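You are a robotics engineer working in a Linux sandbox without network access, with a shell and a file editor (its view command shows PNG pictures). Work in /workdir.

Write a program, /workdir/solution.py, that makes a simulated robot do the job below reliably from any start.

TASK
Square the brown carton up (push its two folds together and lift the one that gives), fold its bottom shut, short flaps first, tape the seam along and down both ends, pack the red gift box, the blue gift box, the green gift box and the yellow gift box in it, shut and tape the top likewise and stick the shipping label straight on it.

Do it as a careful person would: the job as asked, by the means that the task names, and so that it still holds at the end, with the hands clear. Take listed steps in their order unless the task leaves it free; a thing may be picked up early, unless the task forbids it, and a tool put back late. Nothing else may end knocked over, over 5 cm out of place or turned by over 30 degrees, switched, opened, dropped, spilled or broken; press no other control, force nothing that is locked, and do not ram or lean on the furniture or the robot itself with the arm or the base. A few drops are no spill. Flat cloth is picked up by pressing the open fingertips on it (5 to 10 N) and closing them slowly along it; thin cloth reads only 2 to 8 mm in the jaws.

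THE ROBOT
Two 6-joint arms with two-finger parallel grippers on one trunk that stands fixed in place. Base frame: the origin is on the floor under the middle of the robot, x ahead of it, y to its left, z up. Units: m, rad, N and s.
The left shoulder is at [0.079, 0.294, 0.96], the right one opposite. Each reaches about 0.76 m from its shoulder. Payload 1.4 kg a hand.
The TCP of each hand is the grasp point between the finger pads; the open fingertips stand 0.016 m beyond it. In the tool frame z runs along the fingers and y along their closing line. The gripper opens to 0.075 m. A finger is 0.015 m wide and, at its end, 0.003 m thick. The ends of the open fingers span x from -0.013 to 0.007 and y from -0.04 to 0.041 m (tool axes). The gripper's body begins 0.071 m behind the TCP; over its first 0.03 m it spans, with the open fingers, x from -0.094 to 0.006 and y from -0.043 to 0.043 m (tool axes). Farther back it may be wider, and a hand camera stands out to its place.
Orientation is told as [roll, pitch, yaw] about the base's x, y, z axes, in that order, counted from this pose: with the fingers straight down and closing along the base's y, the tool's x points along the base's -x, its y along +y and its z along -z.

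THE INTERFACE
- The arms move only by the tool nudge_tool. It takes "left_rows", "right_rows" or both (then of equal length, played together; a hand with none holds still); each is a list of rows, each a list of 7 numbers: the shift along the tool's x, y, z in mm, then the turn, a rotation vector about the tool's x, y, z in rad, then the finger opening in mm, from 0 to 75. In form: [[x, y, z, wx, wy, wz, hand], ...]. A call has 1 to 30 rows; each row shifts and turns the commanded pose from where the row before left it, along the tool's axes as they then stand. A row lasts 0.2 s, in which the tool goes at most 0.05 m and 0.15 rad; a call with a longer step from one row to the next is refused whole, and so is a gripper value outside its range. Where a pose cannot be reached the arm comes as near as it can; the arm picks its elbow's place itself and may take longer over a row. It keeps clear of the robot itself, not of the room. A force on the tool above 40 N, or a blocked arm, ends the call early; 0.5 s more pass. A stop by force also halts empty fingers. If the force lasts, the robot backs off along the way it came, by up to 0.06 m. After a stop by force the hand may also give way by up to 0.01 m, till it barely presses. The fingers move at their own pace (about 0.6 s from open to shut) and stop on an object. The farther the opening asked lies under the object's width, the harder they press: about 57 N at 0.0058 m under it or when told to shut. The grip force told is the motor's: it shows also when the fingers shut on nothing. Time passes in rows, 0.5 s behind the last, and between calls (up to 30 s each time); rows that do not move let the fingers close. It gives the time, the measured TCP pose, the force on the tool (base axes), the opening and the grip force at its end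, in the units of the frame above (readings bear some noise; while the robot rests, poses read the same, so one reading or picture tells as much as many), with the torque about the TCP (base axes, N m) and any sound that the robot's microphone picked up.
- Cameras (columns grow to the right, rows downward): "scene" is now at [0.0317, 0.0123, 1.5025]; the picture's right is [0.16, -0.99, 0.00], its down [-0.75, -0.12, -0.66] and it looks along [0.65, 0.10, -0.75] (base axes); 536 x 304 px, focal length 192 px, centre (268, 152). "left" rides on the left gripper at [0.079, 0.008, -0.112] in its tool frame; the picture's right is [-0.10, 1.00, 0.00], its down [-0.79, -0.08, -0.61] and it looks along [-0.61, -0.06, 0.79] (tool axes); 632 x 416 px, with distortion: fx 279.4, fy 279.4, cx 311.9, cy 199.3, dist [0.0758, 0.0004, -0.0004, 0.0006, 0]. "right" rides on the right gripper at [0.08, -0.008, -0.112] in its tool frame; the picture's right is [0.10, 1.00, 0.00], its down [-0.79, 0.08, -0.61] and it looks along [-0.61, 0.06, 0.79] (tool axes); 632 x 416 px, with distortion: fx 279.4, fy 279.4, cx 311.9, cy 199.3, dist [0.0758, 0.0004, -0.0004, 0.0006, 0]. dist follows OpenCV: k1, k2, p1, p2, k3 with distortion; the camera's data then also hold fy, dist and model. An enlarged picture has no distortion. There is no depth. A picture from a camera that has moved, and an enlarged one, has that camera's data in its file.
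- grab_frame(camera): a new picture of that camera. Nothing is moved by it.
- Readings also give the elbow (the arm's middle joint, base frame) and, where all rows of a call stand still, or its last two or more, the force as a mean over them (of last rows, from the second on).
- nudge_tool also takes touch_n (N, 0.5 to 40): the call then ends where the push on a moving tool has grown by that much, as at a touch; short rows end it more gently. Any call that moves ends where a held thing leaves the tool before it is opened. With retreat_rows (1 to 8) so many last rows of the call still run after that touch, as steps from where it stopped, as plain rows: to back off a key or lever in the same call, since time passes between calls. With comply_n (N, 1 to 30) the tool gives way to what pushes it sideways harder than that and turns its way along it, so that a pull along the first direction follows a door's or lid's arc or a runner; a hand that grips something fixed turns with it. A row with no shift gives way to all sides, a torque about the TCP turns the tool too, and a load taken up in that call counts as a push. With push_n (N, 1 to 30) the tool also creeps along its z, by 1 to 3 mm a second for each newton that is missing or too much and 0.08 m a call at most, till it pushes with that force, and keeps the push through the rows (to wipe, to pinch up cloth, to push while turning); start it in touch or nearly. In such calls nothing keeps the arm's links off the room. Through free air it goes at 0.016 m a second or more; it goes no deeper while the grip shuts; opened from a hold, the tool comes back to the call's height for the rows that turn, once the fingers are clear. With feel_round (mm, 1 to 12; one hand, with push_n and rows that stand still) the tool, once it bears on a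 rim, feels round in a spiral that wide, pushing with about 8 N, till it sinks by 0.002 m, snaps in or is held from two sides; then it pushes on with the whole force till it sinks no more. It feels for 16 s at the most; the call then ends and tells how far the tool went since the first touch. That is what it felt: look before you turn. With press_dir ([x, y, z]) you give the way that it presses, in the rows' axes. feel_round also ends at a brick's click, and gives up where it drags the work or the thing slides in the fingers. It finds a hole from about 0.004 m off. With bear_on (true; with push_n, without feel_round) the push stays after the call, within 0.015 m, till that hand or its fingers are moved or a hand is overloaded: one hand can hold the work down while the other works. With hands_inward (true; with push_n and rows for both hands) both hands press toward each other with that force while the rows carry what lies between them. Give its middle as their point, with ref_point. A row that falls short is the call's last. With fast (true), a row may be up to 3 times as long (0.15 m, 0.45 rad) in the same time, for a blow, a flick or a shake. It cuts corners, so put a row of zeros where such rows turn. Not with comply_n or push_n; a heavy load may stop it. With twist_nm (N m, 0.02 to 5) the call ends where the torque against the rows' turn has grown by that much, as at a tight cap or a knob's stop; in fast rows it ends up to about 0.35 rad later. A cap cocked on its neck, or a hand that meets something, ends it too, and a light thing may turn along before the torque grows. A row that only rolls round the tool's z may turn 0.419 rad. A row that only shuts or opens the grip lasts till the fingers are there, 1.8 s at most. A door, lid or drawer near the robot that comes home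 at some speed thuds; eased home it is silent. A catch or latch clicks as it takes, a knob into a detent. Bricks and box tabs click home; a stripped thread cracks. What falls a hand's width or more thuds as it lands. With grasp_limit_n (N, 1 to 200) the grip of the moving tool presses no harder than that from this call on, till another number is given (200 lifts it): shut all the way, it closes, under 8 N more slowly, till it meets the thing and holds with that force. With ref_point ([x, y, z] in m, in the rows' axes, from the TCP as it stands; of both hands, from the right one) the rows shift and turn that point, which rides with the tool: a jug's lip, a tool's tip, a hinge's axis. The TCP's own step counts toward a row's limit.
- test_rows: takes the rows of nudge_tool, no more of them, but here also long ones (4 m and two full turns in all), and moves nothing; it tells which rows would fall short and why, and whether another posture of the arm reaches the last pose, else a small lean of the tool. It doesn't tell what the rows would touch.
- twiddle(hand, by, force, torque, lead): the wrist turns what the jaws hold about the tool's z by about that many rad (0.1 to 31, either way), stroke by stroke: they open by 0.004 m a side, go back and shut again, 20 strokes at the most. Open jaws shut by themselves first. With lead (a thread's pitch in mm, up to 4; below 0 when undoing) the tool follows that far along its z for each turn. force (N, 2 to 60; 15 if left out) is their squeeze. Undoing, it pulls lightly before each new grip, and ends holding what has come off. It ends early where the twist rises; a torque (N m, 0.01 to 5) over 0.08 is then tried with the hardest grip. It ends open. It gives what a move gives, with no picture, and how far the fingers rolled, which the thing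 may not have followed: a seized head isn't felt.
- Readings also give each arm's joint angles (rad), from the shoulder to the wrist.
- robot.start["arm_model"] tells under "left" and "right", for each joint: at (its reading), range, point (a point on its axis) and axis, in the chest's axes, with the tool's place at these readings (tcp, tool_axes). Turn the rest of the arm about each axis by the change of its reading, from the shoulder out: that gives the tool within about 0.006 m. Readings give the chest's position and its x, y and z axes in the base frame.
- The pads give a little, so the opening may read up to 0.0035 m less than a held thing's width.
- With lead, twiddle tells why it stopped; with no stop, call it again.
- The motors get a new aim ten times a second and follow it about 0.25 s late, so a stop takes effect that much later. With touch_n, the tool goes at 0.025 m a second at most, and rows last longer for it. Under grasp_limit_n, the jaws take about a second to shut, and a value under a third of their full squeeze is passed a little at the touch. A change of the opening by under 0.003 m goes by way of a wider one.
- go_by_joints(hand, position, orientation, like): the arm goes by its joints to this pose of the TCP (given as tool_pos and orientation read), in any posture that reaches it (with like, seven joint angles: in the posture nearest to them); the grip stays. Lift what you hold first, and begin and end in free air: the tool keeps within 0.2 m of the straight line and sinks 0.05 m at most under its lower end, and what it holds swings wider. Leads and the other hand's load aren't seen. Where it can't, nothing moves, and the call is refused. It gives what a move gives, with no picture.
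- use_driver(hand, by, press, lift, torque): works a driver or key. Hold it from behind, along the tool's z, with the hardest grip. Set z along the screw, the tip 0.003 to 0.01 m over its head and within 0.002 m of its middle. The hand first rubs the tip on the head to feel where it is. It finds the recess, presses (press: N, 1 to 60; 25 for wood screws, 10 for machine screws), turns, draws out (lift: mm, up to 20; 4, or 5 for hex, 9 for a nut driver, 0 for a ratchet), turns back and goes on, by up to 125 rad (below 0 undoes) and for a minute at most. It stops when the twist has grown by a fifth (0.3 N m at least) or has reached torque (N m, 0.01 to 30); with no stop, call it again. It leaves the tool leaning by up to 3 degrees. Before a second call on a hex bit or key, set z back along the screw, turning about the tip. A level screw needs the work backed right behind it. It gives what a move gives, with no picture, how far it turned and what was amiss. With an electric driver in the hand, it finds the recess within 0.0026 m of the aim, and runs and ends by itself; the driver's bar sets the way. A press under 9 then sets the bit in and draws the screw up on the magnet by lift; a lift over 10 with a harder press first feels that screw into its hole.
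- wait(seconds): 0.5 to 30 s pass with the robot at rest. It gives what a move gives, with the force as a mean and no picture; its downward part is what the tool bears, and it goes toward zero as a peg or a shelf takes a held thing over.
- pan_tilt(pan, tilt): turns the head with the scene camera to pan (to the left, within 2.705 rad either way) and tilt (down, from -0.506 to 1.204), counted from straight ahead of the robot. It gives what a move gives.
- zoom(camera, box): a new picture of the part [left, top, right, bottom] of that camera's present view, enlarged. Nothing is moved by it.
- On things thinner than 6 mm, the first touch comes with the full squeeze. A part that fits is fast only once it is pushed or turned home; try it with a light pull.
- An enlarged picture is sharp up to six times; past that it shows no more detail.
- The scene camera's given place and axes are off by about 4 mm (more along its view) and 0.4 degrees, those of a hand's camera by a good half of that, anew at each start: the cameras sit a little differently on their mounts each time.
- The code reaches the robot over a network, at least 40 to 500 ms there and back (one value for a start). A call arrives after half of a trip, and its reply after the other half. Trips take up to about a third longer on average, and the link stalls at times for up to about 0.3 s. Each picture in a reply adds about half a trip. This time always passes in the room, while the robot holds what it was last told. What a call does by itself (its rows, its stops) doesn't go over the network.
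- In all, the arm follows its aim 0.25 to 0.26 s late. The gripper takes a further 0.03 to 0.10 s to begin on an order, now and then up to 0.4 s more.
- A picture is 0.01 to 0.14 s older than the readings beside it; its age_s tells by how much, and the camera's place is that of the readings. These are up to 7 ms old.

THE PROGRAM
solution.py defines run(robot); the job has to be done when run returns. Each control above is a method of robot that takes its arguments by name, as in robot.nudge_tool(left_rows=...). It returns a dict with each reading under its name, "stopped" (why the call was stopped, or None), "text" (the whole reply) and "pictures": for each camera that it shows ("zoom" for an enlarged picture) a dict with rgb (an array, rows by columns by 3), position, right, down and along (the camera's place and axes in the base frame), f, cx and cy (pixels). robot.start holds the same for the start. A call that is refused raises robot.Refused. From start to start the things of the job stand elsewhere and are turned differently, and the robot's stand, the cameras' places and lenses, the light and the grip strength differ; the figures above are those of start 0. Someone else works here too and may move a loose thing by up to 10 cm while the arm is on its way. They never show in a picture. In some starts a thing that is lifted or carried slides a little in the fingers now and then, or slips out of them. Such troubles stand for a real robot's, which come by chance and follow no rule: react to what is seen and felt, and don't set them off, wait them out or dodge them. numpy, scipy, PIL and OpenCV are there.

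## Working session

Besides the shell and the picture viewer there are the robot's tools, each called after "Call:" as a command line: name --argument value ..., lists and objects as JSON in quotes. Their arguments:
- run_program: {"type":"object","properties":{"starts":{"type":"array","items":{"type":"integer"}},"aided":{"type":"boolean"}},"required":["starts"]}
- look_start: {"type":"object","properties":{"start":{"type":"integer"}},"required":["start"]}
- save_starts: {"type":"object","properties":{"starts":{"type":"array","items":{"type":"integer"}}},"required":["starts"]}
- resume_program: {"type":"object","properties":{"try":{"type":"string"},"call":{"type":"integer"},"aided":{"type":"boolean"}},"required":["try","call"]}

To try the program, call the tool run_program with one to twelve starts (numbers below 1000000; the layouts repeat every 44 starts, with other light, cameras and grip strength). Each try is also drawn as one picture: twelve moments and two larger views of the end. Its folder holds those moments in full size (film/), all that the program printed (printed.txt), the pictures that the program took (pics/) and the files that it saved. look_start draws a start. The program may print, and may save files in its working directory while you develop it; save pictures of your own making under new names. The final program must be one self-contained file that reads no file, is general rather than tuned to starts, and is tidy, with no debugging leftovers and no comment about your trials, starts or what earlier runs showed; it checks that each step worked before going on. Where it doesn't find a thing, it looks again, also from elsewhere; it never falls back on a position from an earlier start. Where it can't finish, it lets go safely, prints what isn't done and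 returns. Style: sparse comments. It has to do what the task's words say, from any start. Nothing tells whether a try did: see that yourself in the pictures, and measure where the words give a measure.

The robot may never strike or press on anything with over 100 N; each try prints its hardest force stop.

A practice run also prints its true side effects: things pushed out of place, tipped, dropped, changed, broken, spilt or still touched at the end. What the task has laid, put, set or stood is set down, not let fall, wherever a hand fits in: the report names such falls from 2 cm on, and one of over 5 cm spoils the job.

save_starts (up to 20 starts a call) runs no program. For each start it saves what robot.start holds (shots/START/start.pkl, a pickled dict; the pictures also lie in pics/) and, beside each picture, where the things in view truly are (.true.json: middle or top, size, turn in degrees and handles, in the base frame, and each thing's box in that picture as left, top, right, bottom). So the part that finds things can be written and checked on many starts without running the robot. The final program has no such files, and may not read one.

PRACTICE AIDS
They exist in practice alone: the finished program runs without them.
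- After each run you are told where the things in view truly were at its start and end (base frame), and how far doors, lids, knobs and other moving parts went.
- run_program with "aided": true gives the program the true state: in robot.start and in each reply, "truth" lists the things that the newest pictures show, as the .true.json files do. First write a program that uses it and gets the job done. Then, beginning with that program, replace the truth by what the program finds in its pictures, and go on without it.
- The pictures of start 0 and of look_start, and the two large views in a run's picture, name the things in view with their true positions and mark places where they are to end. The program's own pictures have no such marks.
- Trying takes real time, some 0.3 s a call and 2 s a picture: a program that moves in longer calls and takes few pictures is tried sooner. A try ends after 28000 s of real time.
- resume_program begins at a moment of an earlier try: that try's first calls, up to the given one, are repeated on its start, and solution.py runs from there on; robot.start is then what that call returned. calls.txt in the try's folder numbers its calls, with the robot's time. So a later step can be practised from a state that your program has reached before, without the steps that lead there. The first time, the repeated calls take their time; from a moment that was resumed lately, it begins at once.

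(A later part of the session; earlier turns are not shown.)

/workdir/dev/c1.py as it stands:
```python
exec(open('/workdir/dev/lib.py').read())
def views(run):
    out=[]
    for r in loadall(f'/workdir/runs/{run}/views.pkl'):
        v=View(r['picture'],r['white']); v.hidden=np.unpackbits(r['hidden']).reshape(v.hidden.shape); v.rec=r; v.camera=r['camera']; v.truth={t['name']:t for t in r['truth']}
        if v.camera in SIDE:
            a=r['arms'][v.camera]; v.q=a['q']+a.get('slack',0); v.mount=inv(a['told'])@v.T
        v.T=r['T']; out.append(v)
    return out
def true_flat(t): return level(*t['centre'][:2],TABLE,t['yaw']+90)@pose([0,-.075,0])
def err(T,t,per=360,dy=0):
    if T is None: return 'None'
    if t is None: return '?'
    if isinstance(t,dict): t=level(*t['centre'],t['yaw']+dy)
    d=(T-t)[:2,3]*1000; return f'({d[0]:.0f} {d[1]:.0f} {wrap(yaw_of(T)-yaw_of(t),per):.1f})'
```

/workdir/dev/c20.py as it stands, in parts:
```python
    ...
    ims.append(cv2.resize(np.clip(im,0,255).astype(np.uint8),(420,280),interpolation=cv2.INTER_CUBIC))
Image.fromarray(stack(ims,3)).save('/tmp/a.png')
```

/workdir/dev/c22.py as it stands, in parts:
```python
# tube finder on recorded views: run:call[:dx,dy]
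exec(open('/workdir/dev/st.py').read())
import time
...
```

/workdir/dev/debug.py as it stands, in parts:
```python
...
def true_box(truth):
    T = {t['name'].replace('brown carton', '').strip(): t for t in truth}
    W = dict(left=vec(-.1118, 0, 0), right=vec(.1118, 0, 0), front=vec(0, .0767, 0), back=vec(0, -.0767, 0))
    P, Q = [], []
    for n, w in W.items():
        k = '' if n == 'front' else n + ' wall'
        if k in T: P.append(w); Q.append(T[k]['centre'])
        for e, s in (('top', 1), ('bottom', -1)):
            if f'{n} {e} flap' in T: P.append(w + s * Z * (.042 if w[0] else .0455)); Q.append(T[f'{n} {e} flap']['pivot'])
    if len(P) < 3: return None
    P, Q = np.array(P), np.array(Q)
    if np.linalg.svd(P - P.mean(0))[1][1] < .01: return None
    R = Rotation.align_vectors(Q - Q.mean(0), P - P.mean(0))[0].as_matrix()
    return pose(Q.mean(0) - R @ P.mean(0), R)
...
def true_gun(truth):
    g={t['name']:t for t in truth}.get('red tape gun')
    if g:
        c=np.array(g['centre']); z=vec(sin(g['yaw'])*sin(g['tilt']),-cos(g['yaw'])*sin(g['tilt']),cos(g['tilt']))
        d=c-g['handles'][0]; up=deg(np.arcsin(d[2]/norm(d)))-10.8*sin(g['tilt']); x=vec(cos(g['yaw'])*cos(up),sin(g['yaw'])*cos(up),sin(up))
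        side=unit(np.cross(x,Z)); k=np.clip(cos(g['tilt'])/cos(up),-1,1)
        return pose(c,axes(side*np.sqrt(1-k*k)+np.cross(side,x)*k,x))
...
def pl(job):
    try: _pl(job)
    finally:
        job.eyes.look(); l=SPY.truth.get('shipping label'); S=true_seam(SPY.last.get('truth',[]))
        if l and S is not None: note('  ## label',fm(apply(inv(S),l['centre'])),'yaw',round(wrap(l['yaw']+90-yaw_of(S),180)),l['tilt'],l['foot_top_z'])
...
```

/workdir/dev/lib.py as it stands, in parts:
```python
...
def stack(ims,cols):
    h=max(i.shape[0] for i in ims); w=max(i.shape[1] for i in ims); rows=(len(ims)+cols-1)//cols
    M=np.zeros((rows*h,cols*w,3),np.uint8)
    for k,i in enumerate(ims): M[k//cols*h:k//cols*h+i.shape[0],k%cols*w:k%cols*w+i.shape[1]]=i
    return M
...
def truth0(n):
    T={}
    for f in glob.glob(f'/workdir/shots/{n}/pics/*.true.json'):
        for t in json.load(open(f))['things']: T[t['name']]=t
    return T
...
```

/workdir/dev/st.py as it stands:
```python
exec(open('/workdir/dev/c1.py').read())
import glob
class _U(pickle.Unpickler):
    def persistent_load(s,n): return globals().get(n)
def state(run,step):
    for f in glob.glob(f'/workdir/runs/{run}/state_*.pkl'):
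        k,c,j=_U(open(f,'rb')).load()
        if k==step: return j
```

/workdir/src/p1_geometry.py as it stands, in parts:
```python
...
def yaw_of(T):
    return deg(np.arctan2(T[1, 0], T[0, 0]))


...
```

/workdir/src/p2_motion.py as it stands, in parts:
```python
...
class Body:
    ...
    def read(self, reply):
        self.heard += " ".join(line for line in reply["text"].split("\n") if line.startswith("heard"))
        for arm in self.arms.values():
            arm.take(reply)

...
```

View /workdir/runs/059_start30/pics/004_zoom.png

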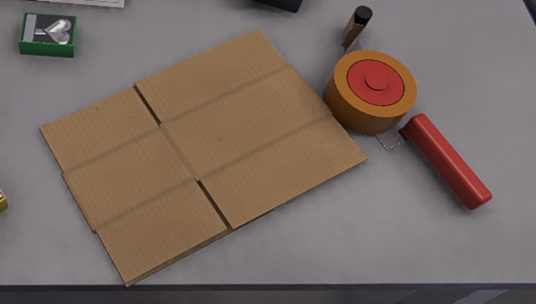

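```bash
cd /workdir && cat src/p7_fold.py
```

```text
# ---------------------------------------------------------------- folding

LYING, BOTTOM_UP, UPRIGHT = TABLE + vec(0.0785, 0.121, 0.0475)
LONG_FLAP = {"left": 1, "right": 3}
EDGE_HOLD = {"left": -0.03, "right": 0.082}
FLAP_PITCH = {"left": -4, "right": -22}


class Folder(Packer):
    def bring_flat(self):
        for slack in np.linspace(0.9, 1.9, 9):
            self.park()
            flat = self.find_flat()
            if within(flat, self.place, 0.012 * slack, 4 * slack):
                return
            shift, twist = (self.place - flat)[:2, 3], np.clip(-yaw_of(flat), -45, 45)

            def hand(side, s, up=0.0):
                frame = level(*(flat[:2, 3] + s * shift), TABLE + 0.011 + up, twist * (s ** 1.5 - 0.5))
                spot = apply(frame, 0.095 * SIDE[side] * Y)
                return self.arms[side].eased(resting(spot, rot(X, -20 * SIDE[side]) @ rot(Y, np.interp(spot[0], (0.33, 0.55), (0, -35))) @ DOWN))

            self.hop(TABLE + 0.15, **both(lambda side: hand(side, 0, 0.025)), jaw=0)
            self.move(**both(lambda side: hand(side, 0)), speed=0.04, push=both(lambda side: -2 * Z))
            shares = np.linspace(0, 1, 3 + int(norm(shift) / 0.03 + abs(twist) / 15))[1:]
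            self.rub(3, **both(lambda side: [shifted(hand(side, s), self.arms[side].miss * [1, 1, 0]) for s in shares]), speed=0.04)
            self.move(**both(lambda side: hand(side, 1, 0.03)), speed=0.06)
            self.flat = slid(flat, (*shift, twist))
        raise Trouble("the flat carton does not slide to the work place")

    def stop(self, y, z):
        return self.flat @ tip([0, y, z], rot(X, -35) @ DOWN)

    def lifter(self, y, z):
        return self.flat @ tip([0, y, z], rot(X, 30) @ DOWN)

    def raise_fold(self, force):
        """The left hand stands against one fold; the right pushes the other toward it and lifts it."""
        F, R, stop, lifter = self.flat, self.flat[:3, :3], self.stop, self.lifter
        felt = lambda: [apply(inv(F), arm.end) for arm in (self.left, self.right)]

        def lift(angles, speed):
            pushes = np.interp(angles, (7, 20, 40, 60, 80), (force, 0.74 * force, 9, 4, 1))
            self.move(left=self.left.goal, right=[lifter(fold + 0.148 * (1 - cos(a)), 0.001 + 0.135 * sin(a)) for a in angles], speed=speed,
                      push={"left": [R @ vec(0, -0.7 * f * cos(a), -12) for f, a in zip(pushes, angles)],
                            "right": [R @ rot(X, -a) @ vec(0, f, 1.5) for f, a in zip(pushes, angles)]})
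            return norm(self.right.miss) < 0.035

        self.hop(TABLE + 0.15, left=stop(0.203, 0.025), right=lifter(-0.207, 0.025), jaw={"left": 0, "right": 11}, exact=True)
        self.move(left=stop(0.203, 0), right=lifter(-0.207, 0.002), speed=0.03, push=both(lambda side: -2 * Z), rest=1)
        (_, _, left_z), (_, _, right_z) = felt()
        self.move(left=[stop(0.2, left_z + 0.003), stop(0.186, left_z + 0.002)], right=[lifter(y, right_z) for y in (-0.203, -0.194)],
                  speed=0.02, push={"left": [0 * Y, R @ -Y], "right": [0 * Y, R @ Y]}, rest=1)
        self.move(left=stop(felt()[0][1], left_z), push={"left": R @ vec(0, -2, -12)})
        self.move(left=self.left.goal, right=[lifter(-0.194, right_z)] * 5, rest=2,
                  push={"left": R @ vec(0, -4, -12), "right": [R @ vec(0, f, -1) for f in range(3, 8)]})
        fold = felt()[1][1]
        self.move(left=self.left.goal, right=[lifter(fold, right_z)] * 6,
                  push={"left": [R @ vec(0, -0.7 * f, -12) for f in np.linspace(9, force, 6)], "right": [R @ vec(0, f, -1) for f in np.linspace(9, force, 6)]})
        return norm(self.right.miss) < 0.025 and lift((7, 12, 20), 0.025) and lift((30, 40, 50, 60), 0.04) and lift((70, 80, 91), 0.05)

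    def raise_again(self):
        """The same for a carton that has sprung back part of the way."""
        arc = lambda a, back=0.0, up=0.0: self.lifter(-0.021 - 0.15 * cos(a) - back, 0.004 + 0.15 * sin(a) + up)
        self.hop(TABLE + 0.2, left=self.stop(0.193, 0.04), right=arc(self.opening, 0.015, 0.04), jaw={"left": 0, "right": 44}, exact=True)
        self.move(left=[self.stop(0.191, 0)] * 2, right=arc(self.opening, 0.015), speed=0.03, push={"left": [0 * Z, -10 * Z]})
        self.move(right=[arc(a) for a in np.linspace(self.opening, 94, 7)] + [arc(94, up=-0.015)], speed=0.03, rest=1)
        return norm(self.right.miss) < 0.035

    def overbend(self):
        """Leans the walls over the other way, so that they spring back to square. Pressing down keeps their foot from sliding."""
        wall = lambda a: self.lifter(*(vec(0, -0.037, 0.003) + rot(X, -a) @ vec(0, -0.135, -0.003))[1:])
        top = lambda a, up=0.0: self.stop(0.023 - 0.147 * cos(a), 0.007 + 0.147 * sin(a) + up)
        way_round = [self.left.eased(self.stop(y, z), 0.03) for y, z in ((0.2, 0.025), (0.215, 0.06), (0.28, 0.11), (0.28, 0.19))]
        self.move(left=way_round, right=self.right.goal, push={"right": -4 * Z})
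        self.move(left=top(118, 0.045), right=[wall(a) for a in (100, 110, 116)], jaw={"left": 0, "right": 11}, push={"right": [-2 * Z, 0 * Z]})
        self.move(left=[top(118), top(125)], speed=0.04)
        self.move(right=self.lifter(-0.14, 0.14))
        self.move(left=[top(135), top(142)], speed=0.04, rest=20)
        self.move(left=[top(a) for a in (135, 125, 115, 105)] + [top(105, 0.04)], speed=0.06)

    def square(self):
        for force in (21, 24, 26, 19, 26, 24):
            self.find_tube()
            if self.opening > 72 and self.box[1, 3] > 0.095:
                self.push_box("left", 0, self.box[1, 3] - 0.06, 0.006)
                self.find_tube()
            if self.opening > 72:
                self.find_box()
                return
            if self.box is None:
                self.bring_flat()
                self.clear_gifts()
            if self.raise_fold(force) if self.box is None else self.raise_again():
                self.overbend()
            else:
                self.move(**both(lambda side: shifted(self.arms[side].goal, vec(0, 0.02 * SIDE[side], 0.05))), speed=0.06)
            self.box = self.flat @ lying(90)
        raise Trouble("the carton does not open")

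    def facing(self, axis):
        """A level frame in the carton's middle whose y runs leftward along this axis of the carton."""
        x, y, _ = self.box[:3, axis] * np.sign(self.box[1, axis])
        return level(*self.box[:3, 3], deg(np.arctan2(y, x)) - 90)

    def push_box(self, side, axis, distance, height):
        s, frame = SIDE[side], shifted(self.facing(axis), (TABLE - self.box[2, 3]) * Z)
        pusher = lambda d, up=0.0: frame @ tip([0, s * (HALF[axis] + 0.008 - d), height + up], rot(X, -35 * s) @ DOWN)
        self.hop(TABLE + 0.17, **{side: [pusher(-0.02, 0.07), pusher(-0.02, 0.025)]}, jaw=0, exact=True)
        self.move(**{side: [pusher(-0.015), pusher(distance)]}, speed=0.03)
        self.move(**{side: pusher(distance - 0.03, 0.03)}, speed=0.05)
        self.box, self.flat = (shifted(T, -s * distance * frame[:3, 1]) for T in (self.box, self.flat))
        self.park()

    def roll(self, axis, yaw, leftmost=0.04):
        """Holds the carton by two walls, tips it forward by a quarter turn and sets it down with this axis at the given yaw."""
        B, start = self.box, self.facing(axis)
        corners = apply(inv(start), np.concatenate(self.carton()))
        end = level(self.place[0, 3], min(self.place[1, 3] + 0.05, leftmost), 0, yaw - 90)

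        def frame(angle, up):
            T = blend(start, end, angle / 90) @ pose(R=rot(Y, angle))
            return shifted(T, (TABLE + up - apply(T, corners)[:, 2].min()) * Z)

        def hand(side, style, angle, up=0.0, out=0.003):
            (lean, swing), s = style, SIDE[side]
            d = rot(Y, -swing - max(0, angle - sweep)) @ -Z
            return frame(angle, up) @ tip(s * (HALF[axis] + BOARD + out) * Y, axes(sin(lean) * d - cos(lean) * s * Y, d))

        def hands(angles, **where):
            return both(lambda s: [hand(s, styles[s][1], a, **where) for a in angles])

        def carry(angles, up, force, **options):
            self.move(**hands(angles, up=up), push=both(lambda s: [-force * SIDE[s] * frame(a, 0)[:3, 1] for a in angles]), **options)
            return (self.right.miss - self.left.miss)[1] < 0.035

        def ease(side, style):
            poses = [hand(side, style, a) for a in (30, 60, sweep)] + [hand(side, style, a, out=o) for a in (0, 90) for o in (0, 0.03)]
            free = room(np.concatenate([hand_balls(side, T, 55) for T in poses[3:]]), self.things())
            return min(0.2, self.arms[side].margin(*poses), 12 * free) - abs(style[0] - 35) / 150, style

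        # Where the wrists cannot turn all the way, the carton turns the rest between the fingertips as it is set down.
        for sweep in (90, 84, 78, 72, 66):
            styles = both(lambda s: max(ease(s, style) for style in itertools.product((28, 35, 40), range(30, 76, 5))))
            if min(styles.values())[0] > 0.05:
                break
        clear = lambda angle, up: both(lambda s: [self.arms[s].eased(T, 0.06) for u in up for T in hands([angle], up=u, out=0.04)[s]])
        self.swing(**clear(0, (0.09, 0) if self.left.goal[2, 3] > 1 else (0,)), jaw=55)
        self.move(**hands([0]), speed=0.04)
        if not carry([0], 0, 12, rest=2):
            raise Trouble("the carton is not between the hands")
        held = carry(np.linspace(0, sweep, 10), 0.018, 12, speed=0.08, spin=22)
        carry([sweep], 0, 8, speed=0.03)
        carry([90], -0.004, 4, speed=0.03, rest=2)
        self.move(**hands([90]), rest=1)
        self.move(**clear(90, (0,)), speed=0.05)
        self.box = frame(90, 0) @ inv(start) @ B
        self.box[:3, :3] = end[:3, :3] @ np.round(end[:3, :3].T @ self.box[:3, :3])
        self.find_box(*[] if held else [B])
        if abs(self.box[2, 2] - B[2, 2]) < 0.5:
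            raise Trouble("the carton has slipped out of the hands")

    def turn_bottom_up(self):
        if self.box[2, 2] < 0.5:
            self.roll(0, 90)

    def turn_over(self):
        if self.upper.min() == 90:
            if self.box[2, 2] > 0.5:
                self.roll(1, 95)
            if self.box[2, 2] > -0.5:
                self.roll(1, 105, 0.08)
            self.box, self.upper, self.lower = self.box @ pose(R=rot(Y, 180)), OPEN, SHUT
        self.park()
        self.find_box()

    def turn_box(self, goal):
        """Turns and slides the carton by a long flap. As that yields sideways, it is drawn along itself where possible."""
        for slack in (1, 1.5, 2, 2):
            start = self.box
            if within(start, goal, 0.012 * slack, 4 * slack):
                return
            hinge = pose([0, HALF[1] + BOARD / 2, HINGE[1]], rot(X, self.upper[LONG_FLAP["left"]]))
            hold, above = (hinge @ tip([0, 0, FLAP + up], rot(Y, -38) @ DOWN) for up in (-0.024, 0.03))
            ways = np.array([start[:3, 0], goal[:3, 0]])
            first, last = ways * np.linalg.lstsq(ways.T, (goal - start)[:3, 3:], rcond=0.3)[0]
            path = [blend(shifted(start, first), shifted(goal, -last), s) for s in np.linspace(0, 1, 9)] + [goal]
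            self.hop((start @ above)[2, 3], right=start @ above, jaw=45, exact=True)
            self.confirm_box()
            self.move(right=start @ hold, speed=0.05, exact=True)
            self.grip("right", 0)
            self.move(right=[T @ hold for T in path], speed=0.06, spin=20, exact=True)
            self.box = goal
            self.grip("right", 45)
            self.move(right=goal @ above)
            self.park()
            self.find_box()

    def turn_across(self):
        self.turn_box(level(np.clip(self.front + 0.06, 0.38, 0.41), 0.055, self.box[2, 3], 90))

    def turn_along(self):
        self.turn_box(level(0.382, -0.01, BOTTOM_UP, 17) if self.box[2, 3] > LYING else level(0.407, 0, UPRIGHT, 21))

    def crease_short_flaps(self, most):
        self.park()
        self.find_box()
        B = slid(self.box, (0, 0, -90))

        def hands(angles, off=0.006):
            return both(lambda s: [self.arms[s].eased(B @ tip(
                vec(0, SIDE[s] * 0.1118, HINGE[0]) + rot(X, SIDE[s] * a) @ vec(0, SIDE[s] * off, 0.055),
                axes(rot(X, -SIDE[s] * np.interp(a, (0, 60, 135), (50, 40, 20))) @ -Z, SIDE[s] * Y)), 0.03) for a in angles])

        self.swing(**hands([0], 0.06), jaw=0)
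        self.confirm_box()
        self.move(**hands([0], 0.02), speed=0.08)
        self.move(**hands([0, 15, 30, 45]), speed=0.04)
        self.move(**hands(np.linspace(60, most, 7)), speed=0.05, rest=40)
        self.move(**hands([125, 100, 75, 55]), speed=0.08)
        self.move(**both(lambda s: self.arms[s].eased(shifted(self.arms[s].goal, vec(0, 0.08 * SIDE[s], 0.06)))))
        self.upper = np.maximum(self.upper, (78, -90, 78, -90))
        self.park()
        self.find_box()

    def on_flap(self, side, inward, up, tilt=45, along=0.0):
        s = SIDE[side]
        return self.arms[side].eased(self.box @ tip([along, s * (0.0767 - inward), HINGE[1] + up], rot(X, -s * tilt) @ rot(Y, FLAP_PITCH[side]) @ DOWN))

    def beside_flap(self, side):
        return self.on_flap(side, -0.04, 0.1, 60, EDGE_HOLD[side])

    def on_edge(self, side, angle, up=0.0):
        return self.on_flap(side, FLAP * sin(angle) + 0.014, FLAP * cos(angle) + up, 60, EDGE_HOLD[side])

    def fold_long_flap(self, side, end, rest=0):
        """Leads a long flap over by pressing on its edge, which also keeps the carton from sliding."""
        def push(angle):
            down = min(9.0, 4 / max(sin(angle), 0.01))
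            return self.box[:3, :3] @ vec(0, -SIDE[side] * (4 - down * sin(angle)) / cos(angle), -down)

        arm, start = self.arms[side], self.upper[LONG_FLAP[side]]
        if not arm.push.any():
            self.move(**{side: self.on_edge(side, start, 0.018)})
            self.move(**{side: self.on_edge(side, start)}, speed=0.03, push={side: push(start) * Z})
        angles = np.linspace(start, end, 2 + int(abs(end - start) / 10))[1:]
        self.move(**{side: [self.on_edge(side, a) for a in angles]}, speed=0.03, push={side: [push(a) for a in angles]}, rest=rest)
        if not -0.02 < arm.miss[2] < 0.017:
            raise Trouble("a long flap does not fold")
        self.bend(side, end)

    def bend(self, side, angle):
        self.upper = np.where(np.arange(4) == LONG_FLAP[side], angle, self.upper)

    def crease_long_flap(self, side):
        self.fold_long_flap(side, 87, rest=20)
        self.move(**{side: [self.on_edge(side, 65), self.on_edge(side, 45, 0.015)]}, speed=0.08)
        self.bend(side, 48)

    def start_long_flap(self):
        """The left fingers lie across both short flaps and keep them down until the right long flap is over them."""
        R = rot(Z, np.clip(23 - yaw_of(self.box), 0, 10)) @ rot(Y, -38) @ rot(Z, 180) @ DOWN
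        bar = lambda y, up: self.box @ tip([0.056, y, HINGE[0] - 0.012 + up], R)
        self.swing(left=bar(0.02, 0.115), right=self.beside_flap("right"), jaw=0, exact=True)
        self.confirm_box()
        self.move(left=[bar(0.02, 0.035), bar(0.032, 0)], speed=0.04, exact=True)
        self.fold_long_flap("right", 42)
        self.move(left=[bar(0.026, 0.035), bar(0.026, 0.115)], speed=0.06)
        self.swing(left=[self.on_flap("left", -0.04, 0.11, 10), self.beside_flap("left")])

    def straddle(self, up):
        return self.left.eased(self.box @ resting([-0.005, 0, HINGE[1] + 0.002 + up], rot(Z, -45) @ rot(Y, -50) @ DOWN))

    def hold_shut(self):
        """Presses both long flaps down with the open left fingers, which stay there."""
        self.swing(left=self.straddle(0.07), jaw=75)
        self.move(left=self.straddle(0), speed=0.04, push={"left": -10 * Z}, rest=2)

    def shut_again(self):
        """Long flaps that no tape holds yet spring up when they are let go."""
        view = self.eyes.zoom(self.carton(), 0.08)
        self.upper = max(SHUT, SPRUNG, key=lambda upper: fit_on_table(view, {"card": carton_parts(upper, self.lower)}, self.box, (30, 16, 8, 4))[1])
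        self.find_box()
        if self.upper.min() < 90:
            self.fold_long_flaps()
        else:
            self.hold_shut()

    def fold_long_flaps(self):
        if self.upper[LONG_FLAP["right"]] < 35:
            self.start_long_flap()
        else:
            self.swing(**both(self.beside_flap), jaw=0)
        self.crease_long_flap("right")
        self.move(right=self.on_flap("right", 0.04, 0.06, along=0.055), speed=0.08)
        self.move(right=[self.on_flap("right", *at, along=0.055) for at in ((0.037, 0.03), (0.043, 0.005))], speed=0.04, push={"right": [-2 * Z, -7 * Z]})
        self.upper = np.maximum(self.upper, (90, -90, 90, 90))
        self.find_box(hands_free=False)
        self.crease_long_flap("left")
        self.hold_shut()
        self.swing(right=[self.on_flap("right", 0, 0.06), self.on_flap("right", -0.1, 0.06)])
        self.upper = SHUT
        self.park("right")
        if not self.find_box(hands_free=False) or abs(self.left.miss[2]) > 0.012:
            raise Trouble("the flaps do not lie flat")
```

```bash
cd /workdir && cat dev/lib.py; cat > /tmp/e1.py <<'E'
exec(open('/workdir/dev/st.py').read())
ims=[]
for s in (21,22,27,29,30,55):
    im=cv2.imread(f'/workdir/runs/059_start{s}/pics/003_scene.png')[40:260,90:450]
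    im=cv2.resize(im,None,fx=1.6,fy=1.6); cv2.putText(im,str(s),(10,30),0,1,(255,255,255),2); ims.append(im)
cv2.imwrite('/tmp/a.png',np.vstack([np.hstack(ims[k:k+2]) for k in (0,2,4)]))
E
rm -f /tmp/a.png; python3 /tmp/e1.py
```

```text
import glob,pickle,json,os,sys
for _f in sorted(glob.glob('/workdir/src/p*.py')): exec(compile(open(_f).read(),_f,'exec'))
np.set_printoptions(precision=4, suppress=True, linewidth=170)
def stack(ims,cols):
    h=max(i.shape[0] for i in ims); w=max(i.shape[1] for i in ims); rows=(len(ims)+cols-1)//cols
    M=np.zeros((rows*h,cols*w,3),np.uint8)
    for k,i in enumerate(ims): M[k//cols*h:k//cols*h+i.shape[0],k%cols*w:k%cols*w+i.shape[1]]=i
    return M
def loadall(f):
    out=[]
    with open(f,'rb') as h:
        while True:
            try: out.append(pickle.load(h))
            except EOFError: return out
def truth0(n):
    T={}
    for f in glob.glob(f'/workdir/shots/{n}/pics/*.true.json'):
        for t in json.load(open(f))['things']: T[t['name']]=t
    return T
def draw(v,parts=None,k=1,text=None,hid=True):
    im=np.clip(v.rgb[...,::-1],0,255).astype(np.uint8).copy()
    if hid: im[(v.hidden>0)&(cv2.erode(v.hidden,None)==0)]=(255,0,255)
    im=cv2.resize(im,None,fx=k,fy=k,interpolation=cv2.INTER_CUBIC if k>1 else cv2.INTER_AREA)
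    if parts is not None:
        for p in v.outline(parts)[2]: cv2.circle(im,tuple(np.round(p*k-.5).astype(int).tolist()),1,(0,255,0),-1)
    if text: cv2.putText(im,text,(3,12),0,.42,(0,0,0),3); cv2.putText(im,text,(3,12),0,.42,(0,255,255),1)
    return im
def show(ims,cols): cv2.imwrite('/workdir/m.png',stack(ims,cols))[ WARN:0@0.302] global loadsave.cpp:275 findDecoder imread_('/workdir/runs/059_start21/pics/003_scene.png'): can't open/read file: check file path/integrity
Traceback (most recent call last):
  File "/tmp/e1.py", line 4, in <module>
    im=cv2.imread(f'/workdir/runs/059_start{s}/pics/003_scene.png')[40:260,90:450]
       ~~~~~~~~~~~~~~~~~~~~~~~~~~~~~~~~~~~~~~~~~~~~~~~~~~~~~~~~~~~~^^^^^^^^^^^^^^^
TypeError: 'NoneType' object is not subscriptable
```

```bash
cd /workdir && cat > /tmp/e1.py <<'E'
exec(open('/workdir/dev/st.py').read())
ims=[]
for s in (21,22,27,29,30,55):
    im=cv2.imread(sorted(glob.glob(f'/workdir/runs/059_start{s}/pics/*_scene.png'))[1])[50:250,110:420]
    im=cv2.resize(im,None,fx=1.8,fy=1.8); cv2.putText(im,str(s),(10,30),0,1,(255,255,255),2); ims.append(im)
cv2.imwrite('/tmp/a.png',stack(ims,2))
for n in range(31):
    T=truth0(n); f=lambda k:(f"({T[k]['centre'][0]*1000:.0f} {T[k]['centre'][1]*1000:.0f} {T[k]['yaw']:.0f})" if k in T else '-')
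    F=true_flat(T['brown carton']) if 'brown carton' in T else np.eye(4)
    print(n,'flat',np.round(F[:2,3]*1000),round(yaw_of(F)),'gun',f('red tape gun'),'label',f('shipping label'))
E
rm -f /tmp/a.png; python3 /tmp/e1.py
```

```text
0 flat [482. -48.] 7 gun - label (743 -279 -99)
1 flat [460. -90.] 0 gun - label (680 -370 -90)
2 flat [360.  10.] 0 gun (384 -381 10) label (580 -270 -90)
3 flat [0. 0.] 0 gun - label (730 -370 -90)
4 flat [ 421. -268.] -19 gun (440 -559 -8) label (696 -387 -76)
5 flat [396. -53.] 5 gun - label (634 -301 -62)
6 flat [ 502. -134.] -6 gun - label -
7 flat [526. -20.] 5 gun (417 -368 11) label (703 -235 -119)
8 flat [410.  10.] 0 gun (434 -381 10) label (630 -270 -90)
9 flat [487. -76.] 3 gun - label (680 -320 -90)
10 flat [472. -26.] 5 gun - label -
11 flat [433.  65.] 11 gun - label (555 -182 -108)
12 flat [439. -50.] 36 gun - label (705 -258 -104)
13 flat [ 330. -125.] 6 gun - label (633 -345 -125)
14 flat [329. -86.] -23 gun - label (671 -269 -92)
15 flat [ 434. -200.] 3 gun (484 -481 10) label (680 -370 -90)
16 flat [447.  39.] 76 gun (493 -259 25) label (717 -185 -100)
17 flat [ 445. -205.] 20 gun - label (645 -384 -97)
18 flat [ 470. -151.] 24 gun (518 -532 -3) label (749 -417 -74)
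19 flat [491. -32.] 31 gun - label (696 -289 -84)
20 flat [355.  27.] -8 gun (428 -267 12) label (659 -251 -117)
21 flat [445.  16.] 12 gun - label (814 -167 -109)
22 flat [ 445. -170.] 18 gun - label (655 -342 -94)
23 flat [ 381. -203.] 8 gun (521 -481 35) label -
24 flat [346.   1.] 2 gun - label (556 -144 -122)
25 flat [425.  25.] 1 gun - label (680 -270 -90)
26 flat [379. -15.] 26 gun (477 -424 1) label (612 -200 -58)
27 flat [ 422. -101.] 2 gun (504 -362 -3) label (755 -225 -82)
28 flat [460. -90.] 0 gun - label (680 -370 -90)
29 flat [289. 105.] 11 gun (401 -224 16) label (676 -209 -112)
30 flat [ 422. -172.] 27 gun (457 -429 23) label (694 -303 -114)
```

View /tmp/a.png

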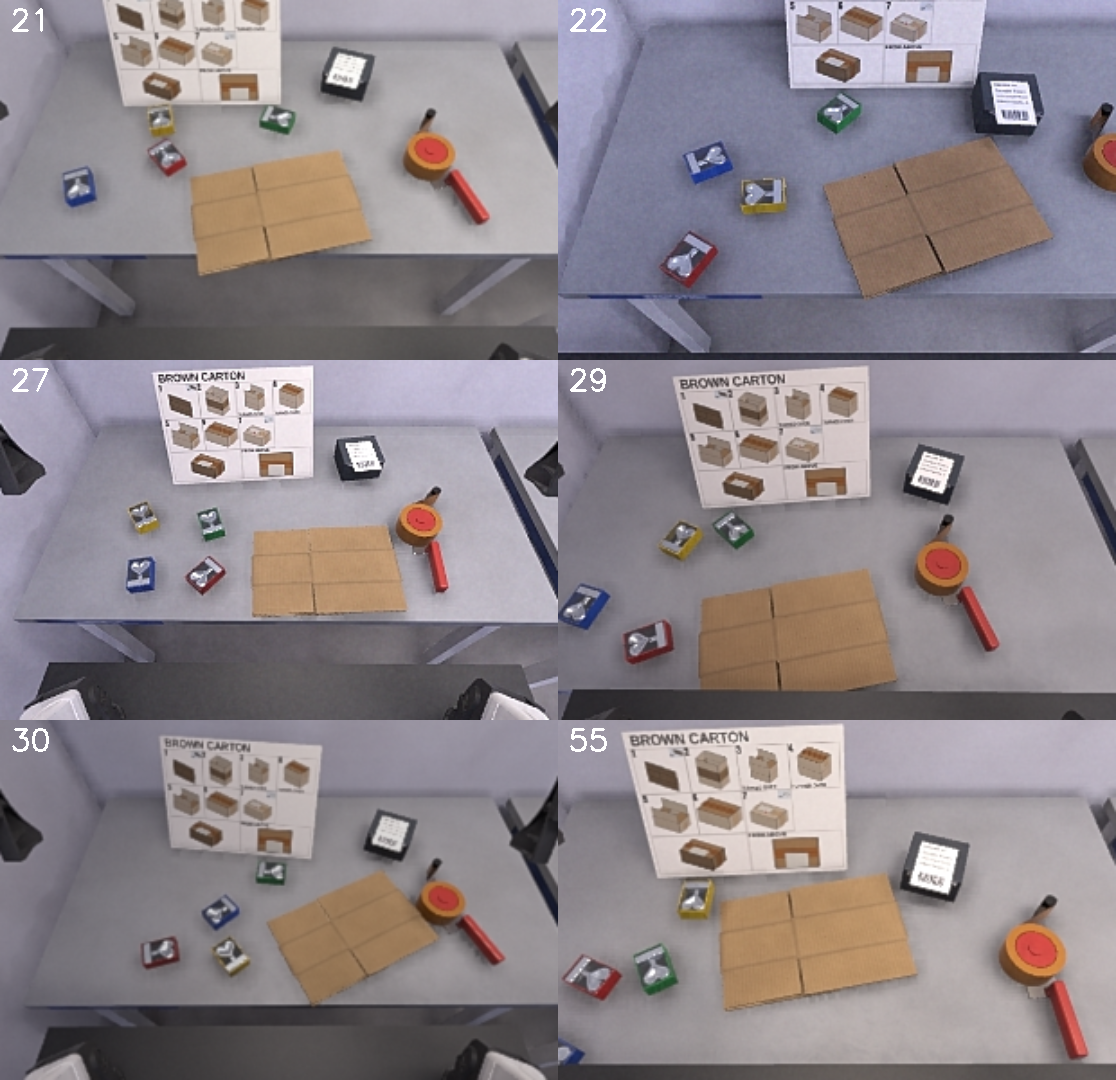

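```bash
cd /workdir && cat dev/n.sh; W=170 bash dev/n.sh "== 2" "== 3" 059_start29 | head -70
```

```text
# n.sh from-pattern [to-pattern] [run]
cd /workdir; R=$(ls -d runs/${3:-*}* | tail -1); sed -n "/${1:-.}/,/${2:-NEVER}/p" $R/notes.txt | grep -v "${X:-NEVER}" | sed 's/ t\[[-0-9 ]*\]\($\| [a-z]\)/&/; s/t180 //; s/run_roller/run/; s/fly_roller/fly/' | cut -c1-${W:-170}
== 2 square the carton @99 198s
   tube (280 101 740) 11 open 4 |  w2
   found carton (281 98 740) 11
 #102 bring_flat:1205 l(264 194 775) e(-8 1 -2) F(0 1 2) w0 r(283 -3 773) e(-8 -6 -4) F(-1 -0 0) w0 B(289 105 747) y106 t78 w2
 #103 bring_flat:1206 l(274 193 749) e(2 1 -3) F(-3 1 5) w0 r(286 -0 751) e(-4 -4 -1) F(-3 -4 4) w0 B(289 105 747) y106 t78 w2
 #104 bring_flat:1208 l(281 180 749) e(-9 5 -1) F(1 3 5) w0 r(298 -18 750) e(-3 1 -1) F(2 3 2) w0 B(294 94 747) y107 t78 w2
 #105 bring_flat:1208 l(317 154 749) e(3 2 -3) F(-3 1 4) w0 r(315 -41 750) e(-3 -2 -2) F(-4 -1 4) w0 B(318 68 732) y104 t75 w2
 #106 bring_flat:1208 l(325 137 749) e(2 2 -3) F(-3 2 3) w0 r(331 -56 750) e(-1 -1 -2) F(-4 0 3) w0 B(326 56 732) y106 t75 w2
 #107 bring_flat:1208 l(345 115 750) e(5 -2 -2) F(-3 0 2) w0 r(341 -77 750) e(-3 -3 -3) F(2 3 2) w0 B(340 36 732) y104 t76 w2
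 #108 bring_flat:1208 l(359 99 751) e(5 -2 -2) F(-2 2 3) w0 r(356 -94 750) e(-3 -2 -3) F(2 2 2) w0 B(354 21 732) y104 t76 w2
 #109 bring_flat:1208 l(374 84 751) e(2 1 -3) F(-4 2 3) w0 r(369 -111 751) e(-2 -1 -2) F(2 3 2) w0 B(357 17 745) y96 t97 w2
 #110 bring_flat:1208 l(393 65 752) e(0 2 -2) F(-3 4 4) w0 r(381 -132 751) e(-3 -2 -2) F(2 2 2) w0 B(366 3 732) y105 t77 w2
 #111 bring_flat:1208 l(412 45 752) e(-0 3 -2) F(-4 4 5) w0 r(393 -150 751) e(-4 -2 -3) F(1 2 2) w0 B(378 -9 732) y104 t76 w2
 #112 bring_flat:1208 l(432 26 751) e(1 3 -3) F(-4 4 5) w0 r(407 -170 752) e(-3 -4 -2) F(-3 0 0) w0 B(391 -18 732) y102 t76 w2
 #113 bring_flat:1209 l(433 26 783) e(4 1 -1) F(1 0 -2) w0 r(415 -167 785) e(4 -2 1) F(0 -0 -2) w0 B(390 -18 732) y102 t76 w2
 #114 park:918 l(345 362 1163) e(-1 2 -1) F(1 -1 -2) w0 r(347 -357 1166) e(2 3 1) F(0 1 -2) w0 
   found carton (381 -51 740) 5
 #116 bring_flat:1205 l(370 46 773) e(-8 3 -6) F(0 0 1) w0 r(376 -149 776) e(-9 -3 -3) F(1 0 1) w0 B(387 -6 747) y100 t78 w2
 #117 bring_flat:1206 l(372 47 751) e(-5 3 -2) F(-1 2 6) w0 r(377 -148 752) e(-8 -2 -2) F(0 -2 5) w0 B(387 -6 747) y100 t78 w2
 #118 bring_flat:1208 l(374 46 751) e(-13 5 -1) F(-3 4 10) w0 r(378 -151 751) e(-10 4 -1) F(0 3 5) w0 B(387 -6 747) y100 t78 w2
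 #119 bring_flat:1208 l(403 34 751) e(-9 4 -3) F(-5 3 5) w0 r(400 -164 752) e(-7 -0 -2) F(-4 1 4) w0 B(399 -11 750) y99 t83 w2
 #120 bring_flat:1208 l(422 28 752) e(-6 4 -2) F(-5 4 6) w0 r(412 -170 752) e(-3 -2 -2) F(-4 0 5) w0 B(406 -13 750) y99 t84 w2
 #121 bring_flat:1208 l(431 25 753) e(6 1 -1) F(1 -0 0) w0 r(418 -171 753) e(6 -5 -2) F(0 1 1) w0 B(411 -25 732) y102 t77 w2
 #122 bring_flat:1208 l(432 25 754) e(17 -2 -0) F(4 -2 0) w0 r(417 -171 752) e(13 -9 -2) F(3 -1 0) w0 B(407 -24 732) y102 t76 w2
 #123 bring_flat:1209 l(429 28 781) e(5 3 -3) F(-0 -0 -1) w0 r(422 -167 784) e(6 -2 0) F(-0 0 -1) w0 B(406 -12 754) y85 t113 w2
 #124 park:918 l(344 361 1163) e(-1 1 -2) F(-0 -2 -2) w0 r(347 -358 1167) e(1 2 2) F(0 1 -3) w0 
   found carton (399 -59 740) -173
 #126 bring_flat:1205 l(425 32 771) e(-10 4 -8) F(0 0 2) w0 r(353 -150 775) e(-9 -3 -2) F(-0 0 2) w0 B(404 -11 743) y99 t85 w2
 #127 bring_flat:1206 l(428 32 753) e(-7 3 -2) F(-0 1 6) w0 r(355 -149 751) e(-7 -2 -2) F(0 -2 4) w0 B(404 -11 743) y99 t85 w2
 #128 bring_flat:1208 l(427 32 751) e(1 0 -2) F(3 1 7) w0 r(355 -152 750) e(-10 2 -1) F(-0 1 6) w0 B(404 -11 743) y99 t85 w2
 #129 bring_flat:1208 l(415 34 752) e(-3 1 -3) F(3 -0 3) w0 r(388 -163 752) e(-2 -2 -2) F(-4 1 3) w0 B(400 -12 743) y109 t85 w2
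 #130 bring_flat:1208 l(409 34 751) e(-1 3 -3) F(3 -0 3) w0 r(399 -163 752) e(-6 -2 -2) F(-3 -1 4) w0 B(398 -12 743) y113 t85 w2
 #131 bring_flat:1208 l(393 31 751) e(-1 4 -3) F(4 0 1) w0 r(429 -164 753) e(-0 -1 -1) F(-4 0 2) w0 B(392 -17 750) y-57 t84 w2
 #132 bring_flat:1208 l(376 20 751) e(-2 4 -3) F(2 1 -1) w0 r(450 -161 754) e(-0 -2 -2) F(-3 -0 2) w0 B(387 -22 750) y-49 t83 w2
 #133 bring_flat:1209 l(383 16 782) e(-0 -1 -2) F(1 -1 -2) w0 r(460 -159 787) e(4 -1 1) F(-0 -0 -2) w0 B(387 -22 750) y-49 t84 w2
 #134 park:918 l(345 361 1161) e(0 1 -3) F(0 -1 -2) w0 r(347 -359 1167) e(2 1 2) F(0 2 -2) w0 
   found carton (404 -63 740) 36
 #136 bring_flat:1205 l(367 30 772) e(-7 2 -6) F(1 0 1) w0 r(424 -155 776) e(-9 -2 -4) F(1 -0 1) w0 B(386 -17 752) y-56 t98 w2
 #137 bring_flat:1206 l(369 30 751) e(-5 2 -2) F(0 1 6) w0 r(424 -155 753) e(-10 -2 -2) F(1 -2 6) w0 B(386 -17 752) y-56 t98 w2
 #138 bring_flat:1208 l(370 31 749) e(-7 1 -2) F(-0 1 9) w0 r(423 -157 752) e(1 1 -1) F(3 0 4) w0 B(386 -17 752) y-56 t98 w2
 #139 bring_flat:1208 l(401 29 753) e(5 -1 -1) F(-3 2 5) w0 r(401 -167 750) e(-13 -4 -4) F(3 0 2) w0 B(401 -22 753) y109 t98 w2
 #140 bring_flat:1208 l(411 30 752) e(7 -0 -2) F(0 -2 1) w0 r(407 -166 754) e(-9 -4 0) F(-3 -0 0) w0 B(403 -22 752) y108 t98 w2
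 #141 bring_flat:1208 l(422 28 753) e(3 0 -2) F(-3 2 3) w0 r(387 -167 752) e(-17 -6 -2) F(1 -0 1) w0 B(407 -24 752) y106 t98 w2
 #142 bring_flat:1208 l(439 24 752) e(-1 2 -3) F(-5 3 5) w0 r(377 -163 751) e(-19 -6 -3) F(-2 -2 6) w0 B(414 -24 752) y99 t98 w2
 #143 bring_flat:1208 l(447 21 754) e(2 0 -1) F(-6 2 4) w0 r(376 -162 749) e(-23 -5 -4) F(-3 -2 4) w0 B(417 -24 753) y98 t98 w2
 #144 bring_flat:1208 l(448 21 754) e(6 -1 -1) F(-2 1 4) w0 r(376 -162 749) e(-27 -4 -5) F(-4 -1 5) w0 B(417 -24 753) y98 t98 w2
 #145 bring_flat:1209 l(452 19 784) e(2 -1 -1) F(-0 -1 -2) w0 r(391 -158 785) e(1 2 2) F(2 0 -1) w0 B(415 -29 747) y112 t66 w2
 #146 park:918 l(345 361 1161) e(-1 1 -4) F(1 -1 -2) w0 r(346 -357 1166) e(1 3 1) F(-0 1 -2) w0 
   found carton (415 -75 740) -168
 #148 bring_flat:1205 l(443 16 772) e(-8 3 -8) F(0 0 1) w0 r(370 -166 776) e(-9 -3 -3) F(-0 -0 1) w0 B(415 -32 740) y89 t110 w2
 #149 bring_flat:1206 l(446 16 753) e(-6 3 -2) F(-1 2 6) w0 r(371 -165 752) e(-8 -3 -2) F(1 -2 5) w0 B(415 -32 740) y89 t110 w2
 #150 bring_flat:1208 l(445 17 752) e(4 -3 -1) F(4 -2 5) w0 r(371 -167 750) e(-7 -0 -2) F(1 0 5) w0 B(415 -32 740) y90 t110 w2
 #151 bring_flat:1208 l(426 26 752) e(-1 1 -3) F(4 -2 3) w0 r(398 -170 752) e(1 -1 -2) F(-3 1 4) w0 B(409 -28 740) y103 t110 w2
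 #152 bring_flat:1208 l(415 27 752) e(0 1 -3) F(5 -2 2) w0 r(411 -171 753) e(3 -2 -1) F(-1 1 3) w0 B(405 -28 740) y108 t109 w2
 #153 bring_flat:1208 l(401 28 751) e(4 4 -3) F(6 -0 1) w0 r(424 -167 753) e(-0 -1 -2) F(-3 -2 4) w0 B(400 -26 740) y113 t110 w2
 #154 bring_flat:1208 l(378 23 751) e(3 5 -3) F(5 0 3) w0 r(445 -161 754) e(-3 -2 -2) F(-4 -2 4) w0 B(391 -20 743) y-44 t85 w2
 #155 bring_flat:1209 l(385 17 782) e(1 -1 -1) F(0 -0 -2) w0 r(460 -160 786) e(3 -2 1) F(-0 -0 -2) w0 B(391 -25 740) y-58 t110 w2
 #156 park:918 l(346 361 1159) e(1 1 -5) F(0 -1 -2) w0 r(347 -358 1166) e(2 2 1) F(1 1 -1) w0 
   found carton (411 -60 740) 43
 #158 bring_flat:1205 l(370 31 772) e(-7 3 -7) F(2 1 1) w0 r(436 -152 775) e(-10 -3 -5) F(-0 -0 1) w0 B(387 -17 749) y-42 t84 w2
 #159 bring_flat:1206 l(371 31 751) e(-5 3 -2) F(-1 1 6) w0 r(436 -152 753) e(-10 -3 -2) F(-0 -1 6) w0 B(387 -17 749) y-42 t84 w2
 #160 bring_flat:1208 l(372 32 749) e(-7 1 -2) F(-1 0 8) w0 r(435 -154 753) e(4 2 -1) F(3 1 4) w0 B(387 -17 749) y-42 t84 w2
 #161 bring_flat:1208 l(409 30 754) e(12 -1 1) F(-3 1 4) w0 r(410 -166 750) e(-9 -4 -5) F(4 1 1) w0 B(407 -22 754) y112 t98 w2
 #162 bring_flat:1208 l(410 30 751) e(9 -2 -4) F(3 -2 5) w0 r(408 -166 751) e(-8 -5 -3) F(-2 -0 3) w0 B(407 -22 752) y111 t98 w2
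 #163 bring_flat:1208 l(428 28 754) e(9 -3 -1) F(-4 0 2) w0 r(389 -165 750) e(-12 -4 -4) F(2 1 0) w0 B(414 -23 750) y107 t84 w2
 #164 bring_flat:1208 l(447 23 754) e(7 -1 -1) F(-3 1 2) w0 r(373 -162 750) e(-14 -4 -3) F(2 0 0) w0 B(422 -27 750) y97 t84 w2
 #165 bring_flat:1209 l(456 19 781) e(1 1 -4) F(-0 0 -2) w0 r(389 -158 785) e(3 0 1) F(1 0 -3) w0 B(421 -30 757) y95 t85 w2
 #166 park:918 l(347 363 1161) e(1 3 -3) F(1 -1 -1) w0 r(347 -358 1165) e(2 2 1) F(1 1 -3) w0 
   found carton (414 -79 740) 1
   > stopped in row 17 (right hand): the force on the tool passed its limit at 40 N (the readings are from after the stop); the commanded pose is now the measured one
```

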